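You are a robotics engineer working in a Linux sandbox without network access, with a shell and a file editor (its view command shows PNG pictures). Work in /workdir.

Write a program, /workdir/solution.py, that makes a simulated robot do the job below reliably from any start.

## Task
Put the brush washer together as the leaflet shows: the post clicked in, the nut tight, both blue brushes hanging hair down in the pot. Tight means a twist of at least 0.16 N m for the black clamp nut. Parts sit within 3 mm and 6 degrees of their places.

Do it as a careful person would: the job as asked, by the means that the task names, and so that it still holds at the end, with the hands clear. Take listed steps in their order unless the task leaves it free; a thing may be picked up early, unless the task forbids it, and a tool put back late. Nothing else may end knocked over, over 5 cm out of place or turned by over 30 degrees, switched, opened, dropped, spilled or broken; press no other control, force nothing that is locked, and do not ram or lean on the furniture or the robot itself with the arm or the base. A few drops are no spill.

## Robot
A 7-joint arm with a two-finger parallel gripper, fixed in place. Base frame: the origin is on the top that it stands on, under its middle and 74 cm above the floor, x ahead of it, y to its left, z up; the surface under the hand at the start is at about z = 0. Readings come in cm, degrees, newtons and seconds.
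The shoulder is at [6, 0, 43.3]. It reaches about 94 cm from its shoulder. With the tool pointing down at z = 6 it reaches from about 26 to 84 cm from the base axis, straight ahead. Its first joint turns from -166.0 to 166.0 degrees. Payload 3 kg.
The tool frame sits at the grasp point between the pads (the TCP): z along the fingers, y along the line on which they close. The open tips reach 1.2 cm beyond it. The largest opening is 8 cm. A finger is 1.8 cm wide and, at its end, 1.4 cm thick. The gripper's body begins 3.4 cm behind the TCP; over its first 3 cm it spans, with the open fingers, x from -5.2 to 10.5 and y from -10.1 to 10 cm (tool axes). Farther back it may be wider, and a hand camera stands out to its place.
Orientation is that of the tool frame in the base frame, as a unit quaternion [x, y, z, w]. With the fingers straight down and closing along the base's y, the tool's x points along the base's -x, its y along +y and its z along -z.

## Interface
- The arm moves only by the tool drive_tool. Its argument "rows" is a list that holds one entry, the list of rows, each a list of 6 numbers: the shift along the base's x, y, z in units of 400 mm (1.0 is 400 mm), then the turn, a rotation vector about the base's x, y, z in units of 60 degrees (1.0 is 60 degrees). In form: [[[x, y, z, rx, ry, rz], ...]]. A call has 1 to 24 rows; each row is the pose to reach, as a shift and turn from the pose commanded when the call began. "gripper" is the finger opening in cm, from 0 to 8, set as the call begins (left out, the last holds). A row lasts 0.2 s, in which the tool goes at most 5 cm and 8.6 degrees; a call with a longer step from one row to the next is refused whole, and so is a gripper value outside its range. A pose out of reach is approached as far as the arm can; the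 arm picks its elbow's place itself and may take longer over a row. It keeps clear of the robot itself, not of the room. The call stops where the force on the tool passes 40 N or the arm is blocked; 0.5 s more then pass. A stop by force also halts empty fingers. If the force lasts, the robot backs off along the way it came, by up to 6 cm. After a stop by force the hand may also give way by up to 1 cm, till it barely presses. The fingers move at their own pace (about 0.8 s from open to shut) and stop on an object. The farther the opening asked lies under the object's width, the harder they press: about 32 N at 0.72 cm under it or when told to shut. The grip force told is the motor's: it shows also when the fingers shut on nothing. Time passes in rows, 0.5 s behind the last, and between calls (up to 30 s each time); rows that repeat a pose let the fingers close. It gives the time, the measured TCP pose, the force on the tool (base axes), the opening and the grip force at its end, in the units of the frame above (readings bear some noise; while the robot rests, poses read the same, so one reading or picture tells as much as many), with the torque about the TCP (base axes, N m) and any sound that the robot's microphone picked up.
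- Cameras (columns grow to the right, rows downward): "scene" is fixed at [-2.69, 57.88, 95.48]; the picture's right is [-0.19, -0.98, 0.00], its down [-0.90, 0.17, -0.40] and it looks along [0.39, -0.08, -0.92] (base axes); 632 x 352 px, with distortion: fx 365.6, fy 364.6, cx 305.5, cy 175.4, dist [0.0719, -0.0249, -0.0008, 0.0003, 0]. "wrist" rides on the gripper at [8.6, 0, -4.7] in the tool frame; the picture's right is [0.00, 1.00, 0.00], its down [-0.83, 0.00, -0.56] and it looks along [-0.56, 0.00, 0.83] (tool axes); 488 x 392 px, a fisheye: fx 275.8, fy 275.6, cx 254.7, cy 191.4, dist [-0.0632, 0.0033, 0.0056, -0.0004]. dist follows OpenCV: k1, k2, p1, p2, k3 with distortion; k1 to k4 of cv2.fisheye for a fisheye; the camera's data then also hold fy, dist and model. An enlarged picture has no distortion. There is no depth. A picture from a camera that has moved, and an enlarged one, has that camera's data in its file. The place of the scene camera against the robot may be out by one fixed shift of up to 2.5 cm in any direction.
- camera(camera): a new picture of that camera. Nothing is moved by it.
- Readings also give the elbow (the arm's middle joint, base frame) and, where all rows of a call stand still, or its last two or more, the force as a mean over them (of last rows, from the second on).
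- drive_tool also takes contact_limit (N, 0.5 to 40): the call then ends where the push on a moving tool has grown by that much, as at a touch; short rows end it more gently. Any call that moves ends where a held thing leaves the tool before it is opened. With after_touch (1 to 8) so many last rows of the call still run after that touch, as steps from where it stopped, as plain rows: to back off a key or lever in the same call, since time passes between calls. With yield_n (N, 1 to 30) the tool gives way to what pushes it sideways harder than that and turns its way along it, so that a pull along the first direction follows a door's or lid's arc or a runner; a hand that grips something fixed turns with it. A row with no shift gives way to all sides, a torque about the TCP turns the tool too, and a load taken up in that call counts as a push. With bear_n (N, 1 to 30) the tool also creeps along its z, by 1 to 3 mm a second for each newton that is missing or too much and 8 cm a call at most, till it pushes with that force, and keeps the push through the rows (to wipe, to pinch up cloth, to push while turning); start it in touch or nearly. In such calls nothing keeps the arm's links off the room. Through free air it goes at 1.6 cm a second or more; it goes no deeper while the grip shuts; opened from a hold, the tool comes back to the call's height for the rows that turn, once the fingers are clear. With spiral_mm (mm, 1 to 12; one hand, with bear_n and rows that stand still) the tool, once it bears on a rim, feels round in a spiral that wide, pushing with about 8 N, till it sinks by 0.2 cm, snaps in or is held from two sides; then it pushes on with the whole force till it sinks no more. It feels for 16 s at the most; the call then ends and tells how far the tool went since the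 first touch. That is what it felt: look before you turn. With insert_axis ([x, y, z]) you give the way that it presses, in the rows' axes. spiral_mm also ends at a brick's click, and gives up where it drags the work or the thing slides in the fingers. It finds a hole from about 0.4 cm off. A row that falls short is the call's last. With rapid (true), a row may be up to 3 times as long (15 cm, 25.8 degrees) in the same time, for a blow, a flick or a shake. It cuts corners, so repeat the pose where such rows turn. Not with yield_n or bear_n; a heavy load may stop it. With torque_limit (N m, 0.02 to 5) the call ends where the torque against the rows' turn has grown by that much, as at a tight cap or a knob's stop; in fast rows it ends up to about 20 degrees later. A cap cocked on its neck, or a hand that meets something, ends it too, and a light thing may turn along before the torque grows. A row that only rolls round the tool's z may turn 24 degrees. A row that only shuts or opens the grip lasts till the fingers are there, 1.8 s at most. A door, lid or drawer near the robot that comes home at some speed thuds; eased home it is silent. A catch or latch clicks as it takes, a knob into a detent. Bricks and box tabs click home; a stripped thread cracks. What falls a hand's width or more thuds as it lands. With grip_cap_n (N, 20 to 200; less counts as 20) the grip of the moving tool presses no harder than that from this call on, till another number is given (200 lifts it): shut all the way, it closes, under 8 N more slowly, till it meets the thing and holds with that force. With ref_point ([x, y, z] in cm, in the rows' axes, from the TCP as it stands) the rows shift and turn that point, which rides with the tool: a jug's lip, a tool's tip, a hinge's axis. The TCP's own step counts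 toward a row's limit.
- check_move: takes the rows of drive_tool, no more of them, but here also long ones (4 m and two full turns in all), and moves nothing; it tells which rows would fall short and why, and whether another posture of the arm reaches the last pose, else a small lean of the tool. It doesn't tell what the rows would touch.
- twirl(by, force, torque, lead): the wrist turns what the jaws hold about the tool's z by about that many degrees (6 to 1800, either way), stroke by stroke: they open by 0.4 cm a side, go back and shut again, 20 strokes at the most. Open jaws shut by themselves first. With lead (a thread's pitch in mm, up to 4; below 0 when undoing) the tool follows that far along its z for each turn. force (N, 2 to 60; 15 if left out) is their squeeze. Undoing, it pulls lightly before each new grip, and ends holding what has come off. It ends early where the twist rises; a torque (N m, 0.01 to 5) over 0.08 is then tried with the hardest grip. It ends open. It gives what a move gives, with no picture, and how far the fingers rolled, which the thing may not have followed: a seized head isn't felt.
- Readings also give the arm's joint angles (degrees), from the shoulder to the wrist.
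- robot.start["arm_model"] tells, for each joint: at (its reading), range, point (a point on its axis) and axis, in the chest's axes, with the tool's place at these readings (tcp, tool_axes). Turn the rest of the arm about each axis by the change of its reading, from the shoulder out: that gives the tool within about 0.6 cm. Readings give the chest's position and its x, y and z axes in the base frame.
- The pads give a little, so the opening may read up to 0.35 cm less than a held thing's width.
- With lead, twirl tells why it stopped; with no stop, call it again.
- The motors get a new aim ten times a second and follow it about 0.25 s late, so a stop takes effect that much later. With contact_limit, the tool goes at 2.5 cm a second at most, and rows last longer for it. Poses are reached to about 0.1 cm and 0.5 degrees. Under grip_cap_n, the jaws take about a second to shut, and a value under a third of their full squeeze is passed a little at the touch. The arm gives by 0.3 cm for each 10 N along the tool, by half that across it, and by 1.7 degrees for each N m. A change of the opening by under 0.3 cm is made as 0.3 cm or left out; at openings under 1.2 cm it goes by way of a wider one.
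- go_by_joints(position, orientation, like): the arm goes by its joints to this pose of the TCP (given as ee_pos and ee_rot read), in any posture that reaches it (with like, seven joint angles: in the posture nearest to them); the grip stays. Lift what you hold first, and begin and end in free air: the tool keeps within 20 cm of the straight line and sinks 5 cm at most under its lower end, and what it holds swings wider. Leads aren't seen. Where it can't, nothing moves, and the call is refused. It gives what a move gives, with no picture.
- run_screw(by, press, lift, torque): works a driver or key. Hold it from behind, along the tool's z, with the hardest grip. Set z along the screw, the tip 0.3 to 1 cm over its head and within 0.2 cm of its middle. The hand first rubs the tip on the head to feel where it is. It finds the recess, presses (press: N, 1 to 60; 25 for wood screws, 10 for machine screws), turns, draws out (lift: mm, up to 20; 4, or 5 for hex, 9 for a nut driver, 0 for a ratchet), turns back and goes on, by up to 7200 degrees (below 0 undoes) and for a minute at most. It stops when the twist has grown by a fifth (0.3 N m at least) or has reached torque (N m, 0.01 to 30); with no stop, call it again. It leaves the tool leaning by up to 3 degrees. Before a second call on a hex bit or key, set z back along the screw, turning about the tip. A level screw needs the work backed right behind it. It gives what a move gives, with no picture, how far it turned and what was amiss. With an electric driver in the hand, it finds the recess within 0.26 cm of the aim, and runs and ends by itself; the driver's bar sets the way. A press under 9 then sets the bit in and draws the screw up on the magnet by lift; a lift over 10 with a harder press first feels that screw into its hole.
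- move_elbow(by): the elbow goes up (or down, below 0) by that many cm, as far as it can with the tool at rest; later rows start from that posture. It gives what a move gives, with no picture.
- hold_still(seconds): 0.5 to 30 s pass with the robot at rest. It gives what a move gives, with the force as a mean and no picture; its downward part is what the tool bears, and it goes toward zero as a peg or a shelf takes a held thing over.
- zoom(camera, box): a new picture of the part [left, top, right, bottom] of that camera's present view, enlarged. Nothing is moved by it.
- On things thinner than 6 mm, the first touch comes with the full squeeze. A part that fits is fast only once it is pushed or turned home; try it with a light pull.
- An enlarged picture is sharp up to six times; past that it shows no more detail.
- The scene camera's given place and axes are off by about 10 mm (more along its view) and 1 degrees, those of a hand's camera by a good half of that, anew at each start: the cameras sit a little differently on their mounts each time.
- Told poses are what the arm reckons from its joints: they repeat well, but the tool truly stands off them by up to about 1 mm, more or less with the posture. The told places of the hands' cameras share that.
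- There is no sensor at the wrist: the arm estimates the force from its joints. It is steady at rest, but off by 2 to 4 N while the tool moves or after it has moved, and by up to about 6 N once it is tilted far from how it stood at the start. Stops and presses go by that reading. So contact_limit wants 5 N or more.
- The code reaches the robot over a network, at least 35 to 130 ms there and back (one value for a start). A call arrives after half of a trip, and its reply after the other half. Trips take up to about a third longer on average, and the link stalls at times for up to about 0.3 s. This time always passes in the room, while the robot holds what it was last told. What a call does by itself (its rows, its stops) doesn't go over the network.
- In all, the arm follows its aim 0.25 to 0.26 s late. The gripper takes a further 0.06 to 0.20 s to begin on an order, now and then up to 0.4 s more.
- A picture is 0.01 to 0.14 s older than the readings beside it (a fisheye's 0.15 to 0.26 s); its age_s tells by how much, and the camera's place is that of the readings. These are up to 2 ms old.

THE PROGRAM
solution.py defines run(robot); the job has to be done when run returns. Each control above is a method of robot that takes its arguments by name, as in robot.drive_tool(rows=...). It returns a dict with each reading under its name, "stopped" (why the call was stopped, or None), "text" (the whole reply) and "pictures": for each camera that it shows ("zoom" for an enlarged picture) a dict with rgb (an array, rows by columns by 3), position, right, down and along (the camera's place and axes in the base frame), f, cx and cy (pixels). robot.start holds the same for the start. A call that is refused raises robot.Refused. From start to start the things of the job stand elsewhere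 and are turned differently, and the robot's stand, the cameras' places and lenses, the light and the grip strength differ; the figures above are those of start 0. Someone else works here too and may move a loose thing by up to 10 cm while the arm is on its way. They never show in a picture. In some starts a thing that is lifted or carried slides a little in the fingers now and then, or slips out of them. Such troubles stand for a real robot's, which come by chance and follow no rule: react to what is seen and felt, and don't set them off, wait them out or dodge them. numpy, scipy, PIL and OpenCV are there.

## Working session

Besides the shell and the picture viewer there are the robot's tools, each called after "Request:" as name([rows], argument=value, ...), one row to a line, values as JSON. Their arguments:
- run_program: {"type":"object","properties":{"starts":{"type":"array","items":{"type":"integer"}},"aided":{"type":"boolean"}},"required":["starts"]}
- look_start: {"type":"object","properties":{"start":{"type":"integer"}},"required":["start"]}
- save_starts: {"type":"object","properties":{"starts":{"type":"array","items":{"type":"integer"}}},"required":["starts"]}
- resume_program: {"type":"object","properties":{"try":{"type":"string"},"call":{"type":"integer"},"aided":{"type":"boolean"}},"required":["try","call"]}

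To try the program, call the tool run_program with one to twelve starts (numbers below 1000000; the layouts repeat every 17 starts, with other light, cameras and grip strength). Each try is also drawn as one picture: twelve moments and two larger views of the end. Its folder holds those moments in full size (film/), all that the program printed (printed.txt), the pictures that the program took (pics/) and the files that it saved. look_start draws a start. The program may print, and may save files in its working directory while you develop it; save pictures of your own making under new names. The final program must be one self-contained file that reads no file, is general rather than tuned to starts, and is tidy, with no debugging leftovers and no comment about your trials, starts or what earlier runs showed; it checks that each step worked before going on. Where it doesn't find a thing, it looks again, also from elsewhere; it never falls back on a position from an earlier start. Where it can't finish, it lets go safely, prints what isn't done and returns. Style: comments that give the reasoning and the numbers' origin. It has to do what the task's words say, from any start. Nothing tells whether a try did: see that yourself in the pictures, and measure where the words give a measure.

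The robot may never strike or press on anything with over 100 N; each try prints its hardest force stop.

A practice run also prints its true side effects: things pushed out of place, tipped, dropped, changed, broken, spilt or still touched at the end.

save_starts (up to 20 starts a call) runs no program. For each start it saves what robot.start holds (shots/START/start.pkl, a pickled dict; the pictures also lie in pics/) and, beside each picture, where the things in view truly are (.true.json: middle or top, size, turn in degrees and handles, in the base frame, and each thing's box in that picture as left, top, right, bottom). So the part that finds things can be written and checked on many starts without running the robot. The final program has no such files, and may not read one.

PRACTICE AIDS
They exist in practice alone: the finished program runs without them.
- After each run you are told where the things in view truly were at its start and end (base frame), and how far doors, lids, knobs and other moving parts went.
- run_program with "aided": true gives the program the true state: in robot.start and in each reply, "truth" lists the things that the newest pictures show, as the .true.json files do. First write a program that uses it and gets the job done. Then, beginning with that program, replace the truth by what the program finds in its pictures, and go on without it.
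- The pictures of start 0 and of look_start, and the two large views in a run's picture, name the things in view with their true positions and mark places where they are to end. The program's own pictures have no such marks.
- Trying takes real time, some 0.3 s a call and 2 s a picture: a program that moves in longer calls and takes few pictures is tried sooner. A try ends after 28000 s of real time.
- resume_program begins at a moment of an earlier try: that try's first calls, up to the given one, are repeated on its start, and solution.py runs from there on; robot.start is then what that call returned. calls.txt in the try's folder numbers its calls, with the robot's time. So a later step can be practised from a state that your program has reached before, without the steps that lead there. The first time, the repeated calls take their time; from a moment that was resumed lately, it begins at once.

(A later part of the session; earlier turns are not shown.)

```bash
cd /workdir && cat src/50_eye.py src/60_survey.py
```

```text
# ---------------------------------------------------------------- the hand camera

def camera_pose(picture):
    pose = shift(*picture["position"])
    pose[:3, :3] = Rotation.from_matrix(np.c_[picture["right"], picture["down"], picture["along"]]).as_matrix()
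    return pose


class Eye:
    """Takes pictures with the hand camera and measures things in them."""

    def __init__(self, robot, arm):
        self.robot, self.arm = robot, arm
        self.told = inverse(arm.pose) @ camera_pose(robot.start["pictures"]["wrist"])
        self.mount = self.told.copy()    # shared by all views, so that calibrating it corrects them all

    def look(self):
        # A picture is older than the readings, so the arm has to stand for a moment.
        self.arm.note(self.robot.hold_still(seconds=0.5))
        picture = self.robot.camera(camera="wrist")["pictures"]["wrist"]
        # The camera's axes are told with more digits than the tool's.
        tool = camera_pose(picture) @ inverse(self.told)
        tool[:3, 3] = self.arm.pose[:3, 3]
        return View(picture, tool, self.mount, self.arm.width, {n: tool @ hold for n, hold in self.arm.held.items()})

    def closer(self, view, parts, pose, things):
        """The view and, if the parts are small in it, an enlargement of them."""
        poses = {name: pose @ at for name, at in parts.items()}
        pixels = np.concatenate([view.pixels(carry(at, view.outline(name, at, {**things, **poses})[0]))
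                                 for name, at in poses.items()])
        if len(pixels) < 10:
            return [view]
        # Past six times an enlargement shows no more detail.
        half = max(np.ptp(pixels, axis=0).max() / 2 + 10, view.size[0] / 12)
        if half > 0.42 * view.size[1]:
            return [view]
        middle = np.clip((pixels.min(0) + pixels.max(0)) / 2, half, view.size - half)
        corners = np.r_[middle - half, middle + half].astype(int).tolist()
        picture = self.robot.zoom(camera="wrist", box=corners)["pictures"]["zoom"]
        return [view, View(picture, view.tool, self.mount, self.arm.width, view.held)]

    def facing(self, point, yaw, lean, distance, off=15.0):
        """The tool pose from which the point is that far away, off degrees from the fingers' direction."""
        sight = distance * np.array([-np.sin(np.radians(off)), 0, np.cos(np.radians(off))])
        return shift(*point) @ fingers_down(yaw, lean) @ shift(*-(self.mount[:3, 3] + sight))


def measure(views, parts, pose, spread, things, frame=None, reach=0.3):
    """The pose that fits the pictures best, and the share of its edges that they show.

    The spread is along and about the axes of the frame, or of the base if none is given."""
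    frame = shift(*pose[:3, 3]) if frame is None else frame

    def moved(x):
        return frame @ nudge(x) @ inverse(frame) @ pose

    x, share = fit(views, lambda x, view: ({name: moved(x) @ at for name, at in parts.items()}, view.camera),
                   spread, reach, things)
    return moved(x), share


# ---------------------------------------------------------------- the survey

ITSELF = np.eye(4)
ROUND = ("pot", "sieve", "nut")
# How the parts are laid out at first, and the least likeness at which each counts as found.
LAID_OUT = {"hanger": (ITSELF, 0.35), "block": (ITSELF, 0.33), "brush": (shift(z=BRUSH_ON_REST) @ turn(x=90), 0.15),
            "pot": (ITSELF, 0.35), "nut": (ITSELF, 0.3), "sieve": (ITSELF, 0.2)}


class Survey:
    """Finds the things on the table from high up, and keeps the world up to date."""

    def __init__(self, arm, eye, world):
        self.arm, self.eye, self.world = arm, eye, world
        self.shoulder = arm.planner.shoulder
        self.mounted = {"foot": ITSELF}  # the assembled parts' poses in the foot's frame

    def azimuth(self, pose):
        x, y, _ = pose[:3, 3] - self.shoulder
        return np.degrees(np.arctan2(y, x))

    def overlook(self, azimuth):
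        """A list of one view from high up and near the robot, or of none if the arm can't get there."""
        station = shift(*self.shoulder[:2], 50) @ turn(z=azimuth) @ shift(34) @ fingers_down(180, 15)
        return [] if self.arm.go([[station]]) is None else [self.eye.look()]

    def set_foot(self, foot):
        self.world.update({name: foot @ at for name, at in self.mounted.items()})

    def begin(self):
        """Finds the foot, the leaflet and the wall, calibrates the camera, and then finds the parts."""
        arm, world = self.arm, self.world
        world["unknown"] = ITSELF
        if not arm.line(raised(arm.aim, max(45 - arm.aim[2, 3], 0))):
            raise Setback("the hand was stopped on its way up")
        views, ahead = [], self.azimuth(arm.pose)
        for offset in (0, 45, -45, 90, -90, 135, -135):
            views += self.overlook(ahead + offset)
            if self.find_foot(views, (0, 0), 100):
                break
        else:
            raise Setback("the foot was not found")
        ahead = self.azimuth(world["foot"])
        for offset in (30, -30, 0):
            views += self.overlook(ahead + offset)
        self.find_foot(views, (0, 0), 100)
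        for offset in (60, -60, 90, -90):
            if self.find_leaflet(views):
                break
            views += self.overlook(ahead + offset)

        top = carry(world["foot"], FOOT_TOP * UP)
        for yaw, lean, distance in ((180, 0, 23), (270, -15, 24), (90, 0, 27), (0, 15, 25), (180, -20, 26)):
            stations = [[self.eye.facing(top, ahead + yaw + more, lean, distance + back, max(15, lean + 10))]
                        for more in (0, -20, 20, -40) for back in (0, 5)]
            if arm.go(stations) is not None:
                views.append(self.eye.look())
        self.eye.mount[:], foot, share = calibrate(views, world["foot"], world)
        if share < 0.6:
            raise Setback("the camera could not be calibrated on the foot")
        world.table = foot[2, 3]
        self.set_foot(foot)
        self.find_leaflet(views)
        self.find_parts(views)

    def again(self):
        """Looks the table over anew, after something was not as expected."""
        ahead = self.azimuth(self.world["foot"])
        views = [view for offset in (30, -30, 0) for view in self.overlook(ahead + offset)]
        if not self.find_foot(views, self.world["foot"][:2, 3], 25):
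            raise Setback("the foot was not found again")
        self.find_parts(views)

    def find_foot(self, views, middle, reach):
        screens = {name: self.world[name] for name in ("robot", "leaflet") if name in self.world}
        foot, score = search(self.mounted, ITSELF, views, self.world, screens, middle, reach, 1.0)
        if score > 0.3:
            self.set_foot(foot)
        return score > 0.3

    def find_leaflet(self, views):
        page, score = search({"page": ITSELF}, PAGE_SLOPE, views, self.world, {}, (0, 0), 130, 1.0)
        if score < 0.2:
            return False
        self.world["leaflet"] = page @ LEAFLET_OF_PAGE
        # The wall stands a hand's width behind the leaflet and meets the table in a dark line.
        stand = page @ inverse(PAGE_SLOPE)
        masks = [view.open_to(self.world.but()) for view in views]
        wall, score = polish(Looks({"skirting": ITSELF}, 60 * UP), [stand @ shift(y=31)], views, masks, 1.5,
                             np.array([0, 6, 0, 0, 0, 8]), stand[:3, :3])
        self.world["wall"] = wall if score > 0.25 else stand @ shift(y=24)
        return True

    def find_parts(self, views):
        """Finds the parts that are not yet mounted; for missing ones it looks from further sides."""
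        world = self.world
        loose = [name for name in ("hanger", "block", "brush 1", "brush 2", "pot", "nut", "sieve")
                 if name not in self.mounted and name not in self.arm.held]
        in_block = "post" not in self.mounted and "post" not in self.arm.held
        ahead = self.azimuth(world["foot"])
        for offsets in ((15, -15), (50, -50), ()):
            for name in loose + ["post"] * in_block:
                world.pop(name, None)
            # Each thing found hides its pixels from the searches that follow, so the plainest come first.
            for name in loose:
                resting, least = LAID_OUT[kind(name)]
                pose, score = search({name: ITSELF}, resting, views, world, world.but(), world["foot"][:2, 3], 60,
                                     spins=name not in ROUND)
                if score > least:
                    world[name] = pose
                    if name == "block" and in_block:
                        world["post"] = raised(pose, BLOCK_TOP)
            if all(name in world for name in loose):
                break
            for offset in offsets:
                views = views + self.overlook(ahead + offset)
        if "rest" not in world and "brush 1" in world and "brush 2" in world:
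            middle = (world["brush 1"] + world["brush 2"])[:3] @ (0, 0, 0.3, 0.5)
            world["rest"] = shift(*middle[:2], world.table) @ turn(z=heading(world["brush 1"]))
        world.pop("unknown", None)
```

```bash
cd /workdir && cat src/70_job.py
```

```text
# ---------------------------------------------------------------- handling the parts

class Handling(NamedTuple):
    """How a kind of part is gripped and set in."""
    spot: tuple                          # where the TCP goes, in the part's frame
    spins: tuple                         # turns of the hand about the part's axis that grip it alike
    leans: tuple                         # and its leans about the closing line
    opening: float                       # of the fingers, before and after the grip
    width: float                         # as the fingers read it when it is held
    entry: float                         # how far above its seat it first meets the other parts
    slack: float                         # how far above its seat it may come to a stop once it is in
    sides: tuple = (0.0,)                # how far beside the spot the fingers close


ANY_SPIN = tuple(range(0, 360, 30))
HANDLING = {
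    # The pot is wider than the fingers open, so it is taken by its wall.
    "pot": Handling((0, 0, 5.0), ANY_SPIN, (0, 15, -15, 30, -30), 3.0, 0.45, 0.8, 0.35, (3.94, -3.94)),
    "sieve": Handling((0, 0, 6.3), ANY_SPIN, (0, 15, -15, 30, -30, 42, -42), 3.0, 1.3, 5.8, 0.5),
    "post": Handling((0, 0, 9.25), (0, 90, 180, 270), (0, 15, -15, 30, -30), 4.0, 1.6, 1.4, 0.6),
    # The hanger's sides are parallel at its wide end only.
    "hanger": Handling((7.95, 0, 1.0), (0, 180), (0, 10, -10, 20, -20, 30, -30), 8.0, 6.35, 2.0, 0.35),
    # The nut slides over the stud's end till its thread bears, 0.6 above its seat.
    "nut": Handling((0, 0, 1.55), ANY_SPIN, (0, 15, -15, 30, -30), 5.0, 2.7, 1.0, 0.85),
    # A brush is taken across its collar; the hand then lies nearly level when the brush hangs.
    "brush": Handling((0, 0, 1.6), tuple(range(0, 360, 15)), (75, 82, 90, 105, -65, -75, -90, -105), 3.0, 1.25, 8.5, 0.8),
}
STANDOFF = 9.0                           # the hand looks at a part from this far back
TOUCH = 7.0                              # a touch, clear of the 4 N that the force errs by in motion
ASSEMBLY = ("foot", "pot", "sieve", "post", "hanger")
TWIST = 0.3                              # N m: the 0.16 asked for, and the 0.12 that the reading errs by


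class Job:
    def __init__(self, robot):
        self.robot, self.world = robot, World()
        self.planner = Planner(robot.start, self.world)
        self.arm = Arm(robot, self.planner)
        self.eye = Eye(robot, self.arm)
        self.survey = Survey(self.arm, self.eye, self.world)
        self.mounted = self.survey.mounted

    # ---- planning

    def seats(self, name):
        """The poses in the foot's frame in which the part would be mounted."""
        if name == "hanger":
            return [SEAT[name]]
        places = [SEAT.get(name)]
        if kind(name) == "brush":
            places = [self.mounted["hanger"] @ shift(x, y, HANGER_TOP) for x, y in HOLES]
            places = [at for at in places if all(gap(at, other) > 2 for other in self.mounted.values())]
            # The hole farther from the robot is filled first, while no other brush stands in the way.
            places = [max(places, key=lambda at: gap(self.world["foot"] @ at, shift(*self.planner.shoulder)))]
        return [at @ turn(z=spin) for at in places for spin in HANDLING[kind(name)].spins]

    def spare_places(self, name):
        """Poses for the part on free spots of the table, between the places where things were found."""
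        world, resting = self.world, RESTING[kind(name)]
        spots = np.array([a + (b - a) * part for a in self.ground for b in self.ground for part in (0.25, 0.5)])
        room = world.distance(spots, ("table", name))
        # The arm is most at ease about 50 cm from its shoulder.
        ease = np.minimum(room, 14) - 0.3 * np.abs(np.linalg.norm((spots - self.planner.shoulder)[:, :2], axis=1) - 50)
        return [shift(*spots[ease.argmax()]) @ turn(z=yaw) @ resting @ turn(z=spin)
                for yaw in ANY_SPIN for spin in self.spins_alike(name)]

    def spins_alike(self, name):
        return (0, 15, -15) if kind(name) == "brush" else (0,)

    def grips(self, name):
        """The tool poses that would grip the part where it is, from above and clear of what it lies on."""
        how, pose = HANDLING[kind(name)], self.world[name]
        tips = [(x, y, FINGER_REACH) for x in (-FINGER_HALF, FINGER_HALF) for y in (-how.width / 2, how.width / 2)]
        tools = [pose @ shift(*how.spot) @ turn(z=spin) @ shift(y=side) @ fingers_down(0, lean)
                 for spin in how.spins for side in how.sides for lean in how.leans]
        floor = self.world.table + 0.15 + REST_FLOOR * (kind(name) == "brush" and pose[2, 3] > self.world.table + 1.2)
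        return [raised(tool, max(floor - carry(tool, tips)[:, 2].min(), 0))
                for tool in tools if tool[2, 2] < -0.6 and abs(tool[2, 1]) < 0.3]

    def ways_in(self, hold, places, entry):
        """For each place the hand's move: above it, down to it, and back from it."""
        return [[raised(goal, entry + 3), goal, backed(goal, STANDOFF)] for goal in places @ inverse(hold)]

    def plan(self, name, places, entry):
        """The grip and the posture that best serve both to take the part and to set it in one of the places."""
        how, world = HANDLING[kind(name)], self.world
        tools = self.grips(name)
        costs, postures = self.planner.rate([[backed(tool, STANDOFF), tool, raised(tool, 3)] for tool in tools],
                                            self.arm.joints, how.opening, (name, "block", "rest"))
        costs += [8 * (1 + tool[2, 2]) + 5 * abs(tool[2, 1]) for tool in tools]      # upright is best
        pose, options = world.pop(name), []
        for i in np.argsort(costs)[:np.isfinite(costs).sum()]:
            hold = inverse(tools[i]) @ pose
            cost = self.planner.rate(self.ways_in(hold, places, entry), postures[i], how.opening, ASSEMBLY,
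                                     load_of({name: hold}))[0].min()
            if np.isfinite(cost):
                options.append((costs[i] + cost, i))
            if len(options) == 10:
                break
        world[name] = pose
        say("plan", name, [round(c, 1) for c, _ in sorted(options)[:1]], [ps(inverse(pose) @ tools[i]) for _, i in sorted(options)[:1]])
        return (tools[min(options)[1]], postures[min(options)[1]]) if options else None

    # ---- taking

    def sight(self, name, view):
        """Measures a part where it stands, in the view from the standoff; gives the pictures used."""
        world, expected = self.world, self.world[name]
        # The bright steel of the post hardly shows against the table; the block that it stands in does.
        parts = {"block": shift(z=-BLOCK_TOP), name: ITSELF} if name == "post" else {name: ITSELF}
        resting = turn(z=-heading(expected)) @ shift(*-expected[:2, 3], -world.table) @ expected
        others = world.but(*parts)
        pose, score = search(parts, resting, [view], world, others, expected[:2, 3], 14, spins=name not in ROUND)
        if score < 0.15:
            raise Setback(f"the {name} is not where it was")
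        if name == "post" or name in ROUND:
            step = 90 if name == "post" else 0.1
            pose = pose @ turn(z=step * round((heading(expected) - heading(pose)) / step))
        views = self.eye.closer(view, parts, pose, others)
        pose, share = measure(views, parts, pose, (0.3, 0.3, 0.03, 0.1, 0.1, 2), others)
        world.update({part: pose @ at for part, at in parts.items()})
        say("sight", name, round(score, 2), round(share, 2), ps(inverse(expected) @ pose))
        if gap(pose, expected) > 2 or pose[:3, 0] @ expected[:3, 0] < 0.98:
            raise Setback(f"the {name} has moved")
        return parts, views

    def take(self, name, tool, posture):
        how, arm, world = HANDLING[kind(name)], self.arm, self.world
        grip = inverse(world[name]) @ tool
        arm.grip(how.opening)
        arm.travel(backed(tool, STANDOFF), posture)
        parts, views = self.sight(name, self.eye.look())
        tool = world[name] @ grip
        if not (arm.line(backed(tool, 5), contact_limit=TOUCH) and arm.line(backed(tool, 0.4), 0.4, contact_limit=TOUCH)):
            raise Setback(f"the hand met something on its way to the {name}")
        # A second look from so much nearer tells depth from place, and shows that the part is still there.
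        others = world.but(*parts)
        near = self.eye.closer(self.eye.look(), parts, world[name], others)
        pose, share = measure(views + near, parts, world[name], (0.2, 0.2, 0.05, 0.1, 0.1, 1), others)
        still = measure(near, parts, pose, (0.03,) * 6, others, reach=0.05)[1]
        say("near", name, round(share, 2), round(still, 2), ps(inverse(world[name]) @ pose))
        if still < 0.25:
            raise Setback(f"the {name} is not between the fingers")
        world[name] = pose
        arm.aim = arm.pose
        if not arm.line(pose @ grip, 0.15, rest=1, contact_limit=TOUCH):
            arm.line(backed(arm.pose, 0.1))
        # Closing, the fingers centre the part between them and square it; the rest stays as it was.
        x, _, z = (inverse(arm.pose) @ pose @ grip)[:3, 3]
        width = arm.grip(0)
        say("width", name, width, arm.force)
        if abs(width - how.width) > 0.3:
            arm.grip(how.opening)
            raise Setback(f"the fingers closed to {width:.1f} cm on the {name}")
        self.origin = world.pop(name)
        arm.held = {name: shift(x, 0, z) @ inverse(grip)}
        self.first_hold, self.error = dict(arm.held), ITSELF
        self.error = self.apparent_slip(self.eye.look())
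        arm.line(raised(arm.aim, 3), 0.6)
        self.check_hold(self.eye.look())

    def apparent_slip(self, view):
        """How the pictures show the part moved in the fingers, which let it slide and swing about the closing line."""
        views = self.eye.closer(view, self.arm.held, view.tool, {})
        pose, share = measure(views, self.first_hold, view.tool, (0.2, 0.02, 0.2, 0.2, 2, 0.2), {}, view.tool)
        say("hold", *self.first_hold, round(share, 2), self.arm.width, ps(inverse(view.tool) @ pose @ inverse(self.error)), ps(self.error) if self.error is not ITSELF else "")
        return inverse(view.tool) @ pose

    def check_hold(self, view):
        arm = self.arm
        (name, hold), = self.first_hold.items()
        if abs(arm.width - HANDLING[kind(name)].width) > 0.3:
            arm.held = {}
            raise Setback(f"the {name} slipped out of the fingers")
        slip = self.apparent_slip(view) @ inverse(self.error)
        if gap(slip, ITSELF) > 0.25 or tilt(slip) > 2:
            arm.held = {name: slip @ hold}

    # ---- setting down

    def track_foot(self, view):
        """Measures the foot anew, with the hanger if that is clamped to it; False if it isn't where it was."""
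        foot = self.world["foot"]
        parts = {name: self.mounted[name] for name in (("foot", "hanger") if "nut" in self.mounted else ("foot",))}
        others = self.world.but(*parts)
        pose, share = measure(self.eye.closer(view, parts, foot, others), parts, foot,
                              (0.15, 0.15, 1e-3, 1e-3, 1e-3, 0.7), others, reach=0.5)
        say("foot", round(share, 2), ps(inverse(foot) @ pose))
        if share > 0.5:
            self.survey.set_foot(pose)
        return share > 0.5

    def bring(self, name):
        """Carries the held part to just above its seat; gives the seat and the tool pose that puts it there."""
        how, arm, world, seats = HANDLING[kind(name)], self.arm, self.world, self.seats(name)
        ways = self.ways_in(arm.held[name], world["foot"] @ seats, how.entry)
        if kind(name) == "brush":
            # With the hand level, the fingers hide the hanger unless it looks from farther back first.
            ways = [[backed(way[0], STANDOFF), *way] for way in ways]
        choice = arm.go(ways, ASSEMBLY)
        if choice is None:
            raise Setback(f"the {name} can't be brought to its place as it is held")
        view = self.eye.look()
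        self.check_hold(view)
        if not self.track_foot(view):
            raise Setback("the foot is not where it was")
        for height in (3, 0.4):
            arm.line(raised(world["foot"] @ seats[choice] @ inverse(arm.held[name]), how.entry + height), 1.5)
        self.check_hold(self.eye.look())
        goal = world["foot"] @ seats[choice] @ inverse(arm.held[name])
        # Steering from where the hand truly stands takes out what the arm falls short by.
        arm.aim = arm.pose
        arm.line(raised(goal, how.entry + 0.3), rest=1)
        return seats[choice], goal

    def lower(self, goal):
        """Lowers the hand till it touches; tells how far above the goal that is."""
        touched = not self.arm.line(raised(goal, -0.2), 0.15, contact_limit=TOUCH)
        say("lower", touched, round(self.arm.pose[2, 3] - goal[2, 3], 2), ps(inverse(goal) @ self.arm.pose), self.arm.force)
        return self.arm.pose[2, 3] - goal[2, 3]

    def insert(self, name):
        """Sets the held part into its seat and gives that seat."""
        how, arm = HANDLING[kind(name)], self.arm
        seat, goal = self.bring(name)
        arm.heard = ""
        if self.lower(goal) > how.slack and name in ("pot", "post", "nut"):
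            arm.note(self.robot.drive_tool(rows=[[[0.0] * 6] * 3], bear_n=8, spiral_mm=4, insert_axis=[0, 0, -1]))
            arm.aim = arm.pose
            say("spiral", arm.reply["stopped"], ps(inverse(goal) @ arm.pose))
            self.lower(raised(arm.pose, goal[2, 3] - arm.pose[2, 3]))
        self.check_hold(self.eye.look())
        miss = inverse(self.world["foot"] @ seat) @ arm.pose @ arm.held[name]
        say("miss", name, ps(miss))
        if miss[2, 3] > how.slack:
            arm.line(raised(arm.aim, how.entry + 1 - miss[2, 3]), 0.5)
            raise Setback(f"the {name} stopped {miss[2, 3]:.1f} cm above its seat")
        return seat

    def press_home(self):
        """Presses the post down ever harder, till it clicks."""
        arm = self.arm
        touch, resting = arm.aim, arm.force[2]
        # The arm gives by 0.3 cm for each 10 N, and the click takes 25 N at the most.
        for depth in np.arange(0.3, 2.2, 0.15):
            if "snap" in arm.heard or arm.force[2] - resting > 29 or not arm.line(raised(touch, -depth), 0.1, rest=2):
                break
        say("press", arm.heard, arm.force, depth)
        arm.aim = raised(touch, arm.aim[2, 3] - touch[2, 3])
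        arm.line(raised(arm.aim, arm.pose[2, 3] - arm.aim[2, 3]), 0.2)
        if "snap" not in arm.heard:
            raise Setback("the post did not click in")

    def tighten(self):
        """Screws down the nut that sits on the stud, with the hand upright."""
        arm = self.arm
        middle = carry(arm.pose @ arm.held["nut"], HANDLING["nut"].spot)
        upright = shift(*middle) @ fingers_down(heading(arm.pose))
        if tilt(inverse(upright) @ arm.pose) > 2:
            arm.grip(HANDLING["nut"].opening)
            arm.line(upright, rest=1)
        arm.held, turned = {}, 0
        for _ in range(8):
            reply = arm.note(self.robot.twirl(by=1800, force=15, torque=TWIST, lead=10 * PITCH))
            arm.aim, turned = arm.pose, turned + reply["fingers rolled"]
            say("twirl", turned, reply["stopped"], arm.heard, ps(inverse(upright) @ arm.pose))
            if reply["stopped"] and "twist" not in reply["stopped"]:
                raise Setback(f"the nut could not be turned ({reply['stopped']})")
            # It has six turns to go; a twist that rises much sooner is not that of the seat.
            if reply["stopped"] and turned > 1500:
                return
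        raise Setback("the nut did not come tight")

    def let_go(self, name):
        arm = self.arm
        arm.grip(HANDLING[kind(name)].opening)
        arm.held = {}
        arm.line(backed(arm.aim, STANDOFF), 1.5)

    def set_aside(self, name, places):
        """Puts the held part down in one of the places."""
        arm = self.arm
        choice = arm.go(self.ways_in(arm.held[name], places, 1.5), ("block", "rest"))
        if choice is None:
            raise Setback(f"the {name} can't be put down as it is held")
        self.check_hold(self.eye.look())
        self.lower(places[choice] @ inverse(arm.held[name]))
        self.world[name] = places[choice]
        self.let_go(name)

    def confirm(self, name, seat):
        view = self.eye.look()
        self.world[name] = self.world["foot"] @ seat
        self.track_foot(view)
        # Till the nut clamps it, the hanger droops as far as the play of its square hole lets it.
        seat = seat @ DROOP if name == "hanger" else seat
        place, others = self.world["foot"] @ seat, self.world.but(name)
        parts = {name: ITSELF}
        pose, share = measure(self.eye.closer(view, parts, place, others), parts, place, (0.15, 0.15, 0.1, 2, 2, 2), others)
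        say("confirm", name, round(share, 2), ps(inverse(place) @ pose))
        self.mounted[name] = seat
        self.survey.set_foot(self.world["foot"])

    def mount(self, name):
        how, world = HANDLING[kind(name)], self.world
        if not self.arm.held:
            if name not in world:
                raise Setback(f"the {name} was not found")
            plan = self.plan(name, world["foot"] @ self.seats(name), how.entry)
            if plan is None:
                # No grip serves both here and at the seat, so it is first moved to a handier place.
                places = self.spare_places(name)
                plan = self.plan(name, places, 1.5)
                if plan is None:
                    raise Setback(f"the {name} can't be gripped where it is")
                self.take(name, *plan)
                self.set_aside(name, places)
                return
            self.take(name, *plan)
        seat = self.insert(name)
        if name == "post":
            self.press_home()
        if name == "nut":
            self.tighten()
            self.mounted["hanger"] = SEAT["hanger"]
        self.let_go(name)
        self.confirm(name, seat)

    def recover(self):
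        arm = self.arm
        arm.line(raised(arm.aim, 6), 1.0, contact_limit=2 * TOUCH)
        self.survey.again()

    def assemble(self):
        self.survey.begin()
        self.ground = [np.r_[pose[:2, 3], self.world.table] for name, pose in self.world.but("robot", "leaflet").items()]
        for name in ORDER:
            for _ in range(6):
                try:
                    say("==", name, self.robot.n)
                    self.mount(name)
                except Setback as setback:
                    print(f"Looking again: {setback}.")
                    say("setback", setback, self.robot.n)
                    self.recover()
                if name in self.mounted:
                    break
            else:
                raise Setback(f"the {name} could not be mounted")


ORDER = ("pot", "sieve", "post", "hanger", "nut", "brush 1", "brush 2")
DROOP = shift(0.8) @ turn(y=6) @ shift(-0.8)
RESTING = {"brush": shift(z=0.7) @ turn(x=90), "pot": ITSELF, "sieve": ITSELF, "hanger": ITSELF, "nut": ITSELF, "post": shift(z=-POST_BOTTOM)}
```

```bash
cd /workdir && cat dev_log.py dev_run_job.py dev_v.py ev.py moved.py says.py sub.py vv.py calls.py; cat tmp/t12.py; ls runs | tail -30
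```

```text
# ---------------------------------------------------------------- development log
import pickle, time, traceback
LOG = []; TRUTH = []; STATE = []
def ps(P): return np.r_[P[:3,3],np.degrees(rotation_vectors(P[:3,:3]))].round(2).tolist()
class Tap:
    def __init__(s, r): s.r=r; s.start=r.start; s.Refused=r.Refused; s.n=0; s.job=None
    def __getattr__(s, k):
        f=getattr(s.r,k)
        def g(**kw):
            o=f(**kw); s.n+=1
            if 'truth' in o: TRUTH.append((s.n,o['truth']))
            LOG.append(('call',s.n,k,{a:b for a,b in kw.items() if a!='rows'},{a:b for a,b in o.items() if a not in('pictures','truth')}))
            if s.job: STATE.append((s.n,dict(s.job.world),dict(s.job.arm.held)))
            return o
        return g
VIEWS=[]
_vi=View.__init__
def _v(self,picture,tool,mount,width,held=None):
    _vi(self,picture,tool,mount,width,held); self.id=len(VIEWS); VIEWS.append(({**picture,'rgb':cv2.imencode('.png',picture['rgb'])[1]},tool,width,held)); LOG.append(('view',self.id))
View.__init__=_v
_me=measure
def measure(views,parts,pose,spread,things,frame=None,reach=0.3):
    o=_me(views,parts,pose,spread,things,frame,reach); LOG.append(('measure',[v.id for v in views],dict(parts),pose,np.array(spread),dict(things),frame,reach,o)); return o
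_se=search
def search(parts,resting,views,world,screens,middle,reach,grain=0.5,spins=True):
    o=_se(parts,resting,views,world,screens,middle,reach,grain,spins); LOG.append(('search',[v.id for v in views],dict(parts),resting,dict(screens),middle,reach,grain,spins,o)); return o
def say(*a): LOG.append(('say',' '.join(str(x) for x in a)))
def dump(eye,world): pickle.dump(dict(log=LOG,views=VIEWS,truth=TRUTH,state=STATE,mount=eye.mount,told=eye.told,world=dict(world),table=world.table),open('log.pkl','wb'))
def run(robot):
    robot=Tap(robot); job=Job(robot); robot.job=job
    try: job.assemble()
    except Exception as e: say(traceback.format_exc()); print(repr(e))
    dump(job.eye,job.world); print(len(job.mounted)-1,'mounted')
import pickle,glob,sys
for f in sorted(glob.glob('/workdir/src/*.py')): exec(compile(open(f).read(),f,'exec'))
from show import sheet
np.set_printoptions(precision=3,suppress=True,linewidth=200)
RM=Rotation.from_matrix(np.c_[[0,1,0],[-.8273,0,-.5617],[-.5617,0,.8273]]).as_matrix()
M0=shift(8.58,0,-4.75); M0[:3,:3]=RM
def views_of(L,mount):
    out=[]; last=None
    for n,p,r in L:
        if p['rgb'].shape[1]!=488: out.append(None); continue
        if 'dist' in p or last is None or np.abs(last[:3,3]-r['ee_pos']).max()>0.02:
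            last=shift(*r['ee_pos']); last[:3,:3]=Rotation.from_matrix(np.c_[p['right'],p['down'],p['along']]).as_matrix()@RM.T
        out.append(View(p,last,mount,r['width']))
    return out
def draw(v,poses,things={},k=1.5,hand=False,im=None,col=(255,0,255)):
    if im is None: im=cv2.resize(v.picture['rgb'],None,fx=k,fy=k,interpolation=cv2.INTER_CUBIC)
    P=[carry(pose,v.outline(n,pose,{**things,**poses})[0]) for n,pose in poses.items()]
    if hand: P+=[carry(v.tool,s.edges(UP,.15)[0]) for s in v.hand]
    if P:
      for u in v.pixels(np.concatenate(P)):
        if np.abs(u).max()<5000: cv2.circle(im,tuple(int(round(a)) for a in ((u+.5)*k-.5)*8),7,col,-1,cv2.LINE_AA,3)
    return im
def load(r): return pickle.load(open(glob.glob(f'/workdir/runs/{r}*')[0]+'/log.pkl','rb'))
def ps(P): return np.r_[P[:3,3],np.degrees(rotation_vectors(P[:3,:3]))].round(3)
class Lazy:
    def __init__(s,R): s.R=R; s.c={}
    def __len__(s): return len(s.R.views)
    def __getitem__(s,i):
        if i not in s.c:
            p,t,w,h=s.R.views[i]
            if p['rgb'].ndim<3: p={**p,'rgb':cv2.imdecode(p['rgb'],1)}
            s.c[i]=View(p,t,s.R.mount,w,h)
        return s.c[i]
class Run:
    def __init__(s,r):
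        d=load(r); s.__dict__.update(d); s.V=Lazy(s)
        s.w=World(); s.w.update(s.world); s.w.table=s.table
# ev.py RUN [keys]: says with the true error of the held part (tool frame) and of the foot
import sys; sys.path.insert(0,'.')
from dev_v import *
NAME={'pot':'rinsing pot','sieve':'sieve','post':'post','hanger':'hanger','nut':'nut','brush':'wash brush','foot':'washer foot','block':'block'}
MID={'pot':(0,0,3),'sieve':(0,0,3.5),'post':(0,0,5.3),'hanger':(4.05,0,.5),'nut':(0,0,.65),'brush':(0,0,0),'foot':(0,0,.9),'block':(0,0,1)}
def things(t): return (t['things'] if isinstance(t,dict) else t) or []
def true_of(t,name,est):
    c=[x for x in things(t) if NAME[kind(name)] in x['name']]
    return min(c,key=lambda x:np.linalg.norm(np.array(x['centre'])-est)) if c else None
def tool(o):
    P=shift(*o['ee_pos']); P[:3,:3]=Rotation.from_quat(o['ee_rot']).as_matrix(); return P
def f(a): return '('+' '.join('%.2f'%x for x in a)+')'
def walk(d):
    T=dict(d['truth']); S={n:(w,h) for n,w,h in d['state']}; P=None; n=0; v=-1
    for e in d['log']:
        if e[0]=='view': v=e[1]
        if e[0]=='call':
            n=e[1]
            if 'ee_pos' in e[4]: P=tool(e[4])
        yield e,n,v,P,T.get(n),S.get(n+1,S.get(n,({},{})))
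if __name__=='__main__':
  for r in sorted(glob.glob('/workdir/runs/'+sys.argv[1])):
    d=pickle.load(open(r+'/log.pkl','rb')); print('#',r.split('/')[-1],'table %.2f'%d['table']); keys=sys.argv[2:]; lo,hi=0,1e9
    if keys and keys[0][0].isdigit(): lo,hi=map(int,keys.pop(0).split('-'))
    for e,n,v,P,t,(w,h) in walk(d):
        if e[0]=='say' and lo<=n<=hi and (not keys or any(e[1].startswith(k) for k in keys)):
            o=''
            for name,hold in h.items():
                est=carry(P@hold,MID[kind(name)]); x=true_of(t,name,est)
                if x: o+=' H'+f(P[:3,:3].T@(est-x['centre']))+' t%d'%x['tilt']
            if 'foot' in w and e[1][:4] in('foot','lowe'):
                x=true_of(t,'foot',0)
                if x: o+=' F'+f(np.r_[(w['foot'][:3,3]-x['centre'])[:2],(heading(w['foot'])-x['yaw']+90)%180-90])
            print(n,f'v{v}',re.sub(r'(?<=\d),','',e[1][:150]) if (re:=__import__('re')) else '',o)
# moved.py RUN: true moves of things that are not in the hand, and true slides of things that are
import sys; sys.path.insert(0,'.')
from ev import *
for r in sorted(glob.glob('/workdir/runs/'+sys.argv[1])):
    d=pickle.load(open(r+'/log.pkl','rb')); print('#',r.split('/')[-1]); last={}; lasth={}; S={n:(w,h) for n,w,h in d['state']}
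    for e,n,v,P,t,_ in walk(d):
        if e[0]!='call' or not t: continue
        w,h=S.get(n,({},{})); held=[true_of(t,k,carry(P@x,MID[kind(k)])) for k,x in h.items()]
        for x in things(t):
            c=np.array(x['centre']); key=x['name']
            if 'brush' in key and 'wash b' in key:
                o=[k for k in last if k[0]==key and np.linalg.norm(last[k][0]-c)<.3]
                if not o and x not in held and n>12 and c[2]<5: print(' ',n,e[2],'brush now',c,x['yaw'],x['tilt'])
                if not o: last[(key,n)]=(c,)
                continue
            if x not in held and key in last and np.linalg.norm(c-last[key][0])>.35 and e[2]!='twirl': print(' ',n,e[2],key,last[key],'->',c,x['yaw'],x['tilt'],'tcp',P[:3,3])
            last[key]=(c,x['yaw'],n)
        for (k,hold),x in zip(h.items(),held):
            if not x: continue
            rel=carry(inverse(P),x['centre'])
            if k in lasth and lasth[k][1]>n-8 and np.linalg.norm(rel-lasth[k][0])>.22: print(' ',n,e[2],'slide',k,f(rel-lasth[k][0]),'tilt',x['tilt'],'down',f(-P[2,:3]),e[4].get('width'),e[4].get('heard',''),(e[4].get('stopped') or '')[:30],'z %.0f'%P[2,3])
            lasth[k]=(rel,n)
import sys,pickle,glob
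for r in sys.argv[1].split(','):
  for d in sorted(glob.glob(f'/workdir/runs/{r}')):
    try: L=pickle.load(open(d+'/log.pkl','rb'))['log']
    except Exception as e: print(d,'no log'); continue
    print('#',d.split('/')[-1]); v=-1
    for e in L:
        if e[0]=='view': v=e[1]
        if e[0]=='say' and (len(sys.argv)<3 or any(e[1].startswith(k) for k in sys.argv[2:])): print(f'v{v}',e[1][:900])
def sub(f,a,b):
    s=open('/workdir/src/'+f).read(); assert s.count(a)==1,(f,a,s.count(a)); open('/workdir/src/'+f,'w').write(s.replace(a,b))
# vv.py RUN view-ids... : draws the last measured outlines on those views
import sys; sys.path.insert(0,'.')
from dev_v import *
R=Run(sys.argv[1]); ims=[]; k=float(sys.argv[2]); cols=int(sys.argv[3])
for a in sys.argv[4:]:
    i=int(a.rstrip('r')); v=R.V[i]; im=cv2.resize(v.picture['rgb'],None,fx=k*488/v.size[0],fy=k*488/v.size[0],interpolation=cv2.INTER_CUBIC)
    if not a.endswith('r'):
      for e in R.log:
        if e[0]=='measure' and i in e[1]:
            im=draw(v,{n:e[8][0]@at for n,at in e[2].items()},e[5],k*488/v.size[0],im=im,col=(255,0,255) if 'foot' not in e[2] else (255,255,0))
    cv2.putText(im,str(i),(5,20),0,.6,(255,0,255),2); ims.append(im[:int(k*488)])
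sheet(ims,'tmp/a.png',cols)
import sys,pickle,glob
d=glob.glob(f'/workdir/runs/{sys.argv[1]}*')[0]; L=pickle.load(open(d+'/log.pkl','rb'))['log']; a,b=int(sys.argv[2]),int(sys.argv[3]); on=False
for e in L:
    if e[0]=='call':
        on=a<=e[1]<=b
        if on and e[2] not in('camera','zoom'):
            o=e[4]; kw={k:v for k,v in e[3].items() if k not in('position','orientation','like')}
            print(e[1],e[2][:6],kw,o.get('clock'),o.get('ee_pos'),'F',o.get('mean force',o.get('wrist_force')),'M',o.get('moment'),'w',o.get('width'),o.get('gripper_force'),o.get('heard',''),o.get('stopped') or '',{k:v for k,v in o.items() if k not in('clock','ee_pos','ee_rot','wrist_force','mean force','moment','width','gripper_force','heard','stopped','text','joint angles','elbow','chest position','chest axes')} or '')
    elif e[0]=='say' and on: print('   >',e[1][:200].replace('\n',' '))
import sys; sys.path.insert(0,'.')
from ev import *
import time
def slipped(views,held):
    (name,hold),=held.items(); view=views[0]; tool=view.tool
    frame=tool@turn(y=np.degrees(np.arctan2(-tool[2,0],-tool[2,2])))
    br=kind(name)=='brush'; sw={'hanger':8,'brush':4,'nut':1}.get(kind(name),2)
    view.held={}
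    looks=Looks(held,view.mount[:3,3],lambda p:view.shows(carry(tool,p),{}))
    pose,score=polish(looks,[tool],[view],[view.open_to({})],.15,np.array([.4 if br else .03,0,.8,0,sw,0]),frame[:3,:3])
    sp=(.2 if br else .03,.02,.2,.3,sw/3,.3); out=[]
    for v in views: v.held={}
    for p in (tool,pose): out.append(measure(views,held,p,sp,{},frame,.15))
    return [(inverse(tool)@p,s) for p,s in out],score
for r in sorted(glob.glob('runs/'+sys.argv[1])):
    R=Run(r.split('/')[1]); d=R.__dict__; print('#',r); first={}
    for e,n,v,P,t,(w,h) in walk(d):
        if e[0]=='measure': m=e
        if e[0]=='say' and e[1].startswith('hold') and h and any(k in e[1] for k in sys.argv[2:]):
            name=list(m[2])[0]; held=dict(m[2])
            if name=='pot': held['pot']=shift(y=-np.sign(held['pot'][1,3])*.185)@held['pot']
            if kind(name)=='brush': held[name]=held[name]@shift(z=.09)
            t0=time.time(); res,score=slipped([R.V[i] for i in m[1]],held); o=''
            for sl,sh in res:
                est=carry(P@sl@held[name],MID[kind(name)]); x=true_of(t,name,est)
                o+=' | %.2f slip%s err%s t%.1f'%(sh,f(ps(sl)[[0,2,4]]),f((P[:3,:3].T@(est-x['centre']))[[0,2]]),tilt(P@sl@held[name]))
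            print(n,name[:5],'%.2f'%score,o,'true',x['tilt'])
006_start0
007_start0
007_start1
007_start2
007_start3
007_start4
007_start5
007_start6
007_start7
007_start8
008_start10
008_start11
008_start13
008_start14
008_start15
008_start16
008_start29
008_start9
009_start1
010_start1
011_start1
012_start1
013_start1
014_start1
015_start1
015_start2
015_start3
015_start4
015_start6
015_start7
```

View /workdir/start0/pics/000_scene.png

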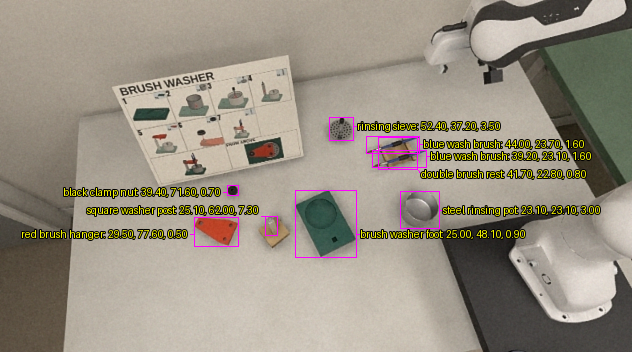

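```bash
cd /workdir && python ev.py '015_start[23]' 150-420 foot setback == plan confirm miss lower | cut -c1-170 | head -90
```

```text
# 015_start2 table -0.05
169 v60 foot 0.7 [0.01 -0.04 0.0 0.0 0.0 -0.29]  H(-0.00 0.04 -0.07) t0 F(0.02 -0.04 -0.25)
176 v62 lower True 0.22 [-0.1 0.04 -0.19 0.3 0.04 0.06] [ 1.1 -0.1  1.7]  H(0.12 0.01 -0.03) t0 F(0.02 -0.04 -0.25)
179 v64 miss post [0.02 -0.01 0.22 0.23 -0.04 -0.21]  H(0.12 0.01 -0.03) t0
188 v66 foot 0.8 [0.03 -0.0 0.0 0.0 -0.0 0.27]  F(0.05 -0.03 0.02)
189 v67 confirm post 0.87 [-0.05 -0.0 0.03 -0.18 0.22 0.44] 
189 v67 == hanger 189 
189 v67 plan hanger [np.float64(1.4)] [[7.95 0.0 1.35 0.04 0.0 0.0]] 
216 v78 foot 0.85 [-0.04 0.04 0.0 -0.0 0.0 -0.08]  H(0.01 -0.06 -0.09) t0 F(-0.02 -0.02 -0.05)
223 v80 lower False -0.09 [0.01 -0.02 0.09 0.15 -0.43 0.11] [2.5 2.1 2.3]  H(-0.04 -0.08 0.02) t2 F(-0.02 -0.02 -0.05)
226 v82 miss hanger [0.0 0.04 -0.04 0.15 0.43 -0.22]  H(-0.04 -0.08 0.03) t2
231 v84 foot 0.77 [0.03 -0.02 0.0 -0.0 0.0 0.06]  F(0.02 -0.02 0.00)
232 v85 confirm hanger 0.95 [-0.08 -0.01 0.09 -0.36 -0.51 -0.56] 
232 v85 == nut 232 
232 v85 plan nut [np.float64(2.4)] [[0.0 0.0 1.55 83.33 144.33 -10.97]] 
258 v96 foot 0.84 [-0.01 0.03 -0.0 -0.0 -0.0 0.23]  H(0.07 0.03 -0.12) t1 F(-0.01 0.00 0.23)
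265 v98 lower True 0.77 [-0.15 -0.04 -0.76 0.06 -0.05 0.03] [ 0.7 -0.3  1.1]  H(0.10 -0.01 -0.10) t0 F(-0.01 0.10 0.23)
268 v100 miss nut [-0.06 0.02 0.77 -0.07 0.02 -0.04]  H(0.10 -0.01 -0.10) t0
278 v102 foot 0.69 [-0.01 -0.02 0.0 0.0 -0.0 -0.01]  F(-0.00 0.08 0.22)
279 v103 confirm nut 0.87 [0.02 -0.05 0.14 -0.27 -0.61 0.08] 
279 v103 == brush 1 279 
279 v103 plan brush 1 [np.float64(7.9)] [[0.0 0.34 1.6 80.18 80.18 -61.52]] 
301 v109 foot 0.0 [0.0 0.0 0.0 -0.0 -0.0 0.0]  H(-0.10 -0.00 -0.08) t0 F(-0.00 0.08 0.22)
301 v109 setback the foot is not where it was 301  H(-0.10 -0.00 -0.08) t0
313 v112 == brush 1 313  H(-0.14 0.03 -0.02) t90
317 v113 foot 0.0 [0.0 0.0 0.0 0.0 0.0 0.0]  H(-0.16 -0.02 -0.02) t0 F(-0.00 -0.11 -1.02)
317 v113 setback the foot is not where it was 317  H(-0.16 -0.02 -0.02) t0
329 v116 == brush 1 329  H(-0.12 0.00 -0.11) t90
334 v117 foot 0.0 [-0.0 -0.0 0.0 0.0 0.0 -0.0]  H(-0.11 -0.03 0.00) t0 F(0.05 -0.06 -0.60)
334 v117 setback the foot is not where it was 334  H(-0.11 -0.03 0.00) t0
346 v120 == brush 1 346  H(-0.21 -0.01 -0.04) t90
351 v121 foot 0.0 [0.0 -0.0 0.0 0.0 0.0 0.0]  H(-0.10 -0.07 -0.02) t0 F(0.06 -0.01 -1.27)
351 v121 setback the foot is not where it was 351  H(-0.10 -0.07 -0.02) t0
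364 v124 == brush 1 364  H(-0.17 0.04 -0.10) t90
368 v125 foot 0.0 [0.0 0.0 0.0 0.0 0.0 -0.0]  H(-0.10 -0.06 0.01) t0 F(0.06 -0.06 -0.98)
368 v125 setback the foot is not where it was 368  H(-0.10 -0.06 0.01) t0
380 v128 == brush 1 380  H(-0.08 0.05 -0.07) t90
385 v129 foot 0.0 [0.0 -0.0 0.0 0.0 0.0 0.0]  H(-0.10 -0.05 -0.08) t0 F(-0.06 -0.08 -1.73)
385 v129 setback the foot is not where it was 385  H(-0.10 -0.05 -0.08) t0
# 015_start3 table -0.03
150 v57 lower True 0.18 [-0.01 0.03 -0.18 -0.03 0.22 0.01] [-1.3  0.4  0.9]  H(-0.09 -0.01 0.05) t0 F(0.05 0.01 0.07)
153 v59 miss post [-0.03 0.04 0.18 0.03 0.22 -0.01]  H(-0.08 -0.00 0.05) t0
164 v61 foot 0.83 [0.0 0.01 0.0 -0.0 0.0 -0.04]  F(0.06 0.01 0.03)
165 v62 confirm post 0.87 [0.08 0.02 -0.03 -0.14 0.23 -0.93] 
165 v62 == hanger 165 
165 v62 plan hanger [np.float64(4.8)] [[7.95 0.0 1.59 0.04 0.0 -0.01]] 
192 v73 foot 0.89 [-0.05 -0.08 0.0 -0.0 0.0 -0.13]  H(0.03 0.07 -0.06) t1 F(-0.03 0.04 -0.10)
199 v75 lower False -0.15 [0.09 -0.01 0.12 -0.07 0.34 0.05] [-0.6 -1.3  2.5]  H(0.16 0.02 0.16) t4 F(-0.03 0.04 -0.10)
202 v77 miss hanger [0.07 -0.03 0.33 -0.23 3.26 0.15]  H(0.11 0.06 -0.10) t4
207 v79 foot 0.83 [-0.07 0.0 0.0 -0.0 -0.0 -0.03]  F(-0.04 0.11 -0.13)
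208 v80 confirm hanger 0.94 [-0.02 -0.01 0.04 0.05 -0.83 0.2] 
208 v80 == nut 208 
208 v80 plan nut [np.float64(0.6)] [[0.0 0.0 1.55 0.04 -0.01 0.0]] 
233 v91 foot 0.8 [0.14 -0.06 0.0 -0.0 -0.0 0.01]  H(0.15 0.09 -0.12) t2 F(-0.08 -0.03 -0.13)
240 v93 lower True 1.17 [-0.05 -0.01 -1.17 0.19 -0.17 -0.41] [-1.2 -0.2  1.6]  H(0.10 0.01 -0.09) t2 F(-0.08 -0.03 -0.13)
242 v93 lower True 0.69 [-0.04 -0.0 -0.69 -0.0 0.0 -0.0] [-0.9 -1.3  0.9]  H(0.23 0.01 -0.02) t0 F(-0.08 -0.03 -0.13)
245 v95 miss nut [0.21 -0.06 0.69 0.41 0.12 0.29]  H(0.23 0.01 -0.02) t0
255 v97 foot 0.76 [-0.0 0.12 0.0 0.0 -0.0 0.17]  F(0.04 -0.01 0.05)
256 v98 confirm nut 0.84 [0.01 0.04 0.04 -0.05 0.19 -0.04] 
256 v98 == brush 1 256 
256 v98 plan brush 1 [np.float64(2.5)] [[0.0 0.15 1.6 69.28 -69.28 69.28]] 
282 v108 foot 0.47 [-0.0 0.04 0.0 -0.0 0.0 -0.01]  H(-0.36 -0.06 0.04) t1 F(0.04 -0.01 0.05)
282 v108 setback the foot is not where it was 282  H(-0.36 -0.06 0.04) t1
294 v111 == brush 1 294  H(-0.38 -0.03 0.06) t75
299 v113 foot 0.39 [0.04 0.22 -0.0 -0.0 0.0 -0.22]  H(-0.41 0.02 0.02) t2 F(-0.18 0.05 0.26)
299 v113 setback the foot is not where it was 299  H(-0.41 0.02 0.02) t2
311 v116 == brush 1 311  H(-0.33 -0.01 0.07) t75
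316 v118 foot 0.44 [0.05 0.2 -0.0 -0.0 0.0 -0.29]  H(-0.40 -0.01 0.07) t1 F(-0.14 0.17 0.22)
316 v118 setback the foot is not where it was 316  H(-0.40 -0.01 0.07) t1
328 v121 == brush 1 328  H(-0.40 -0.08 0.13) t75
333 v123 foot 0.28 [0.05 0.22 -0.0 -0.0 0.0 -0.26]  H(-0.42 -0.05 0.04) t2 F(-0.21 0.06 0.29)
333 v123 setback the foot is not where it was 333  H(-0.42 -0.05 0.04) t2
345 v126 == brush 1 345  H(-0.33 0.02 0.05) t75
350 v128 foot 0.42 [0.04 0.14 -0.0 -0.0 0.0 -0.32]  H(-0.41 0.02 0.04) t1 F(-0.04 0.14 0.66)
350 v128 setback the foot is not where it was 350  H(-0.41 0.02 0.04) t1
362 v131 == brush 1 362  H(-0.34 -0.02 0.07) t75
367 v133 foot 0.47 [0.04 0.16 -0.0 -0.0 0.0 -0.3]  H(-0.41 0.02 0.10) t1 F(-0.07 0.06 0.74)
367 v133 setback the foot is not where it was 367  H(-0.41 0.02 0.10) t1
```

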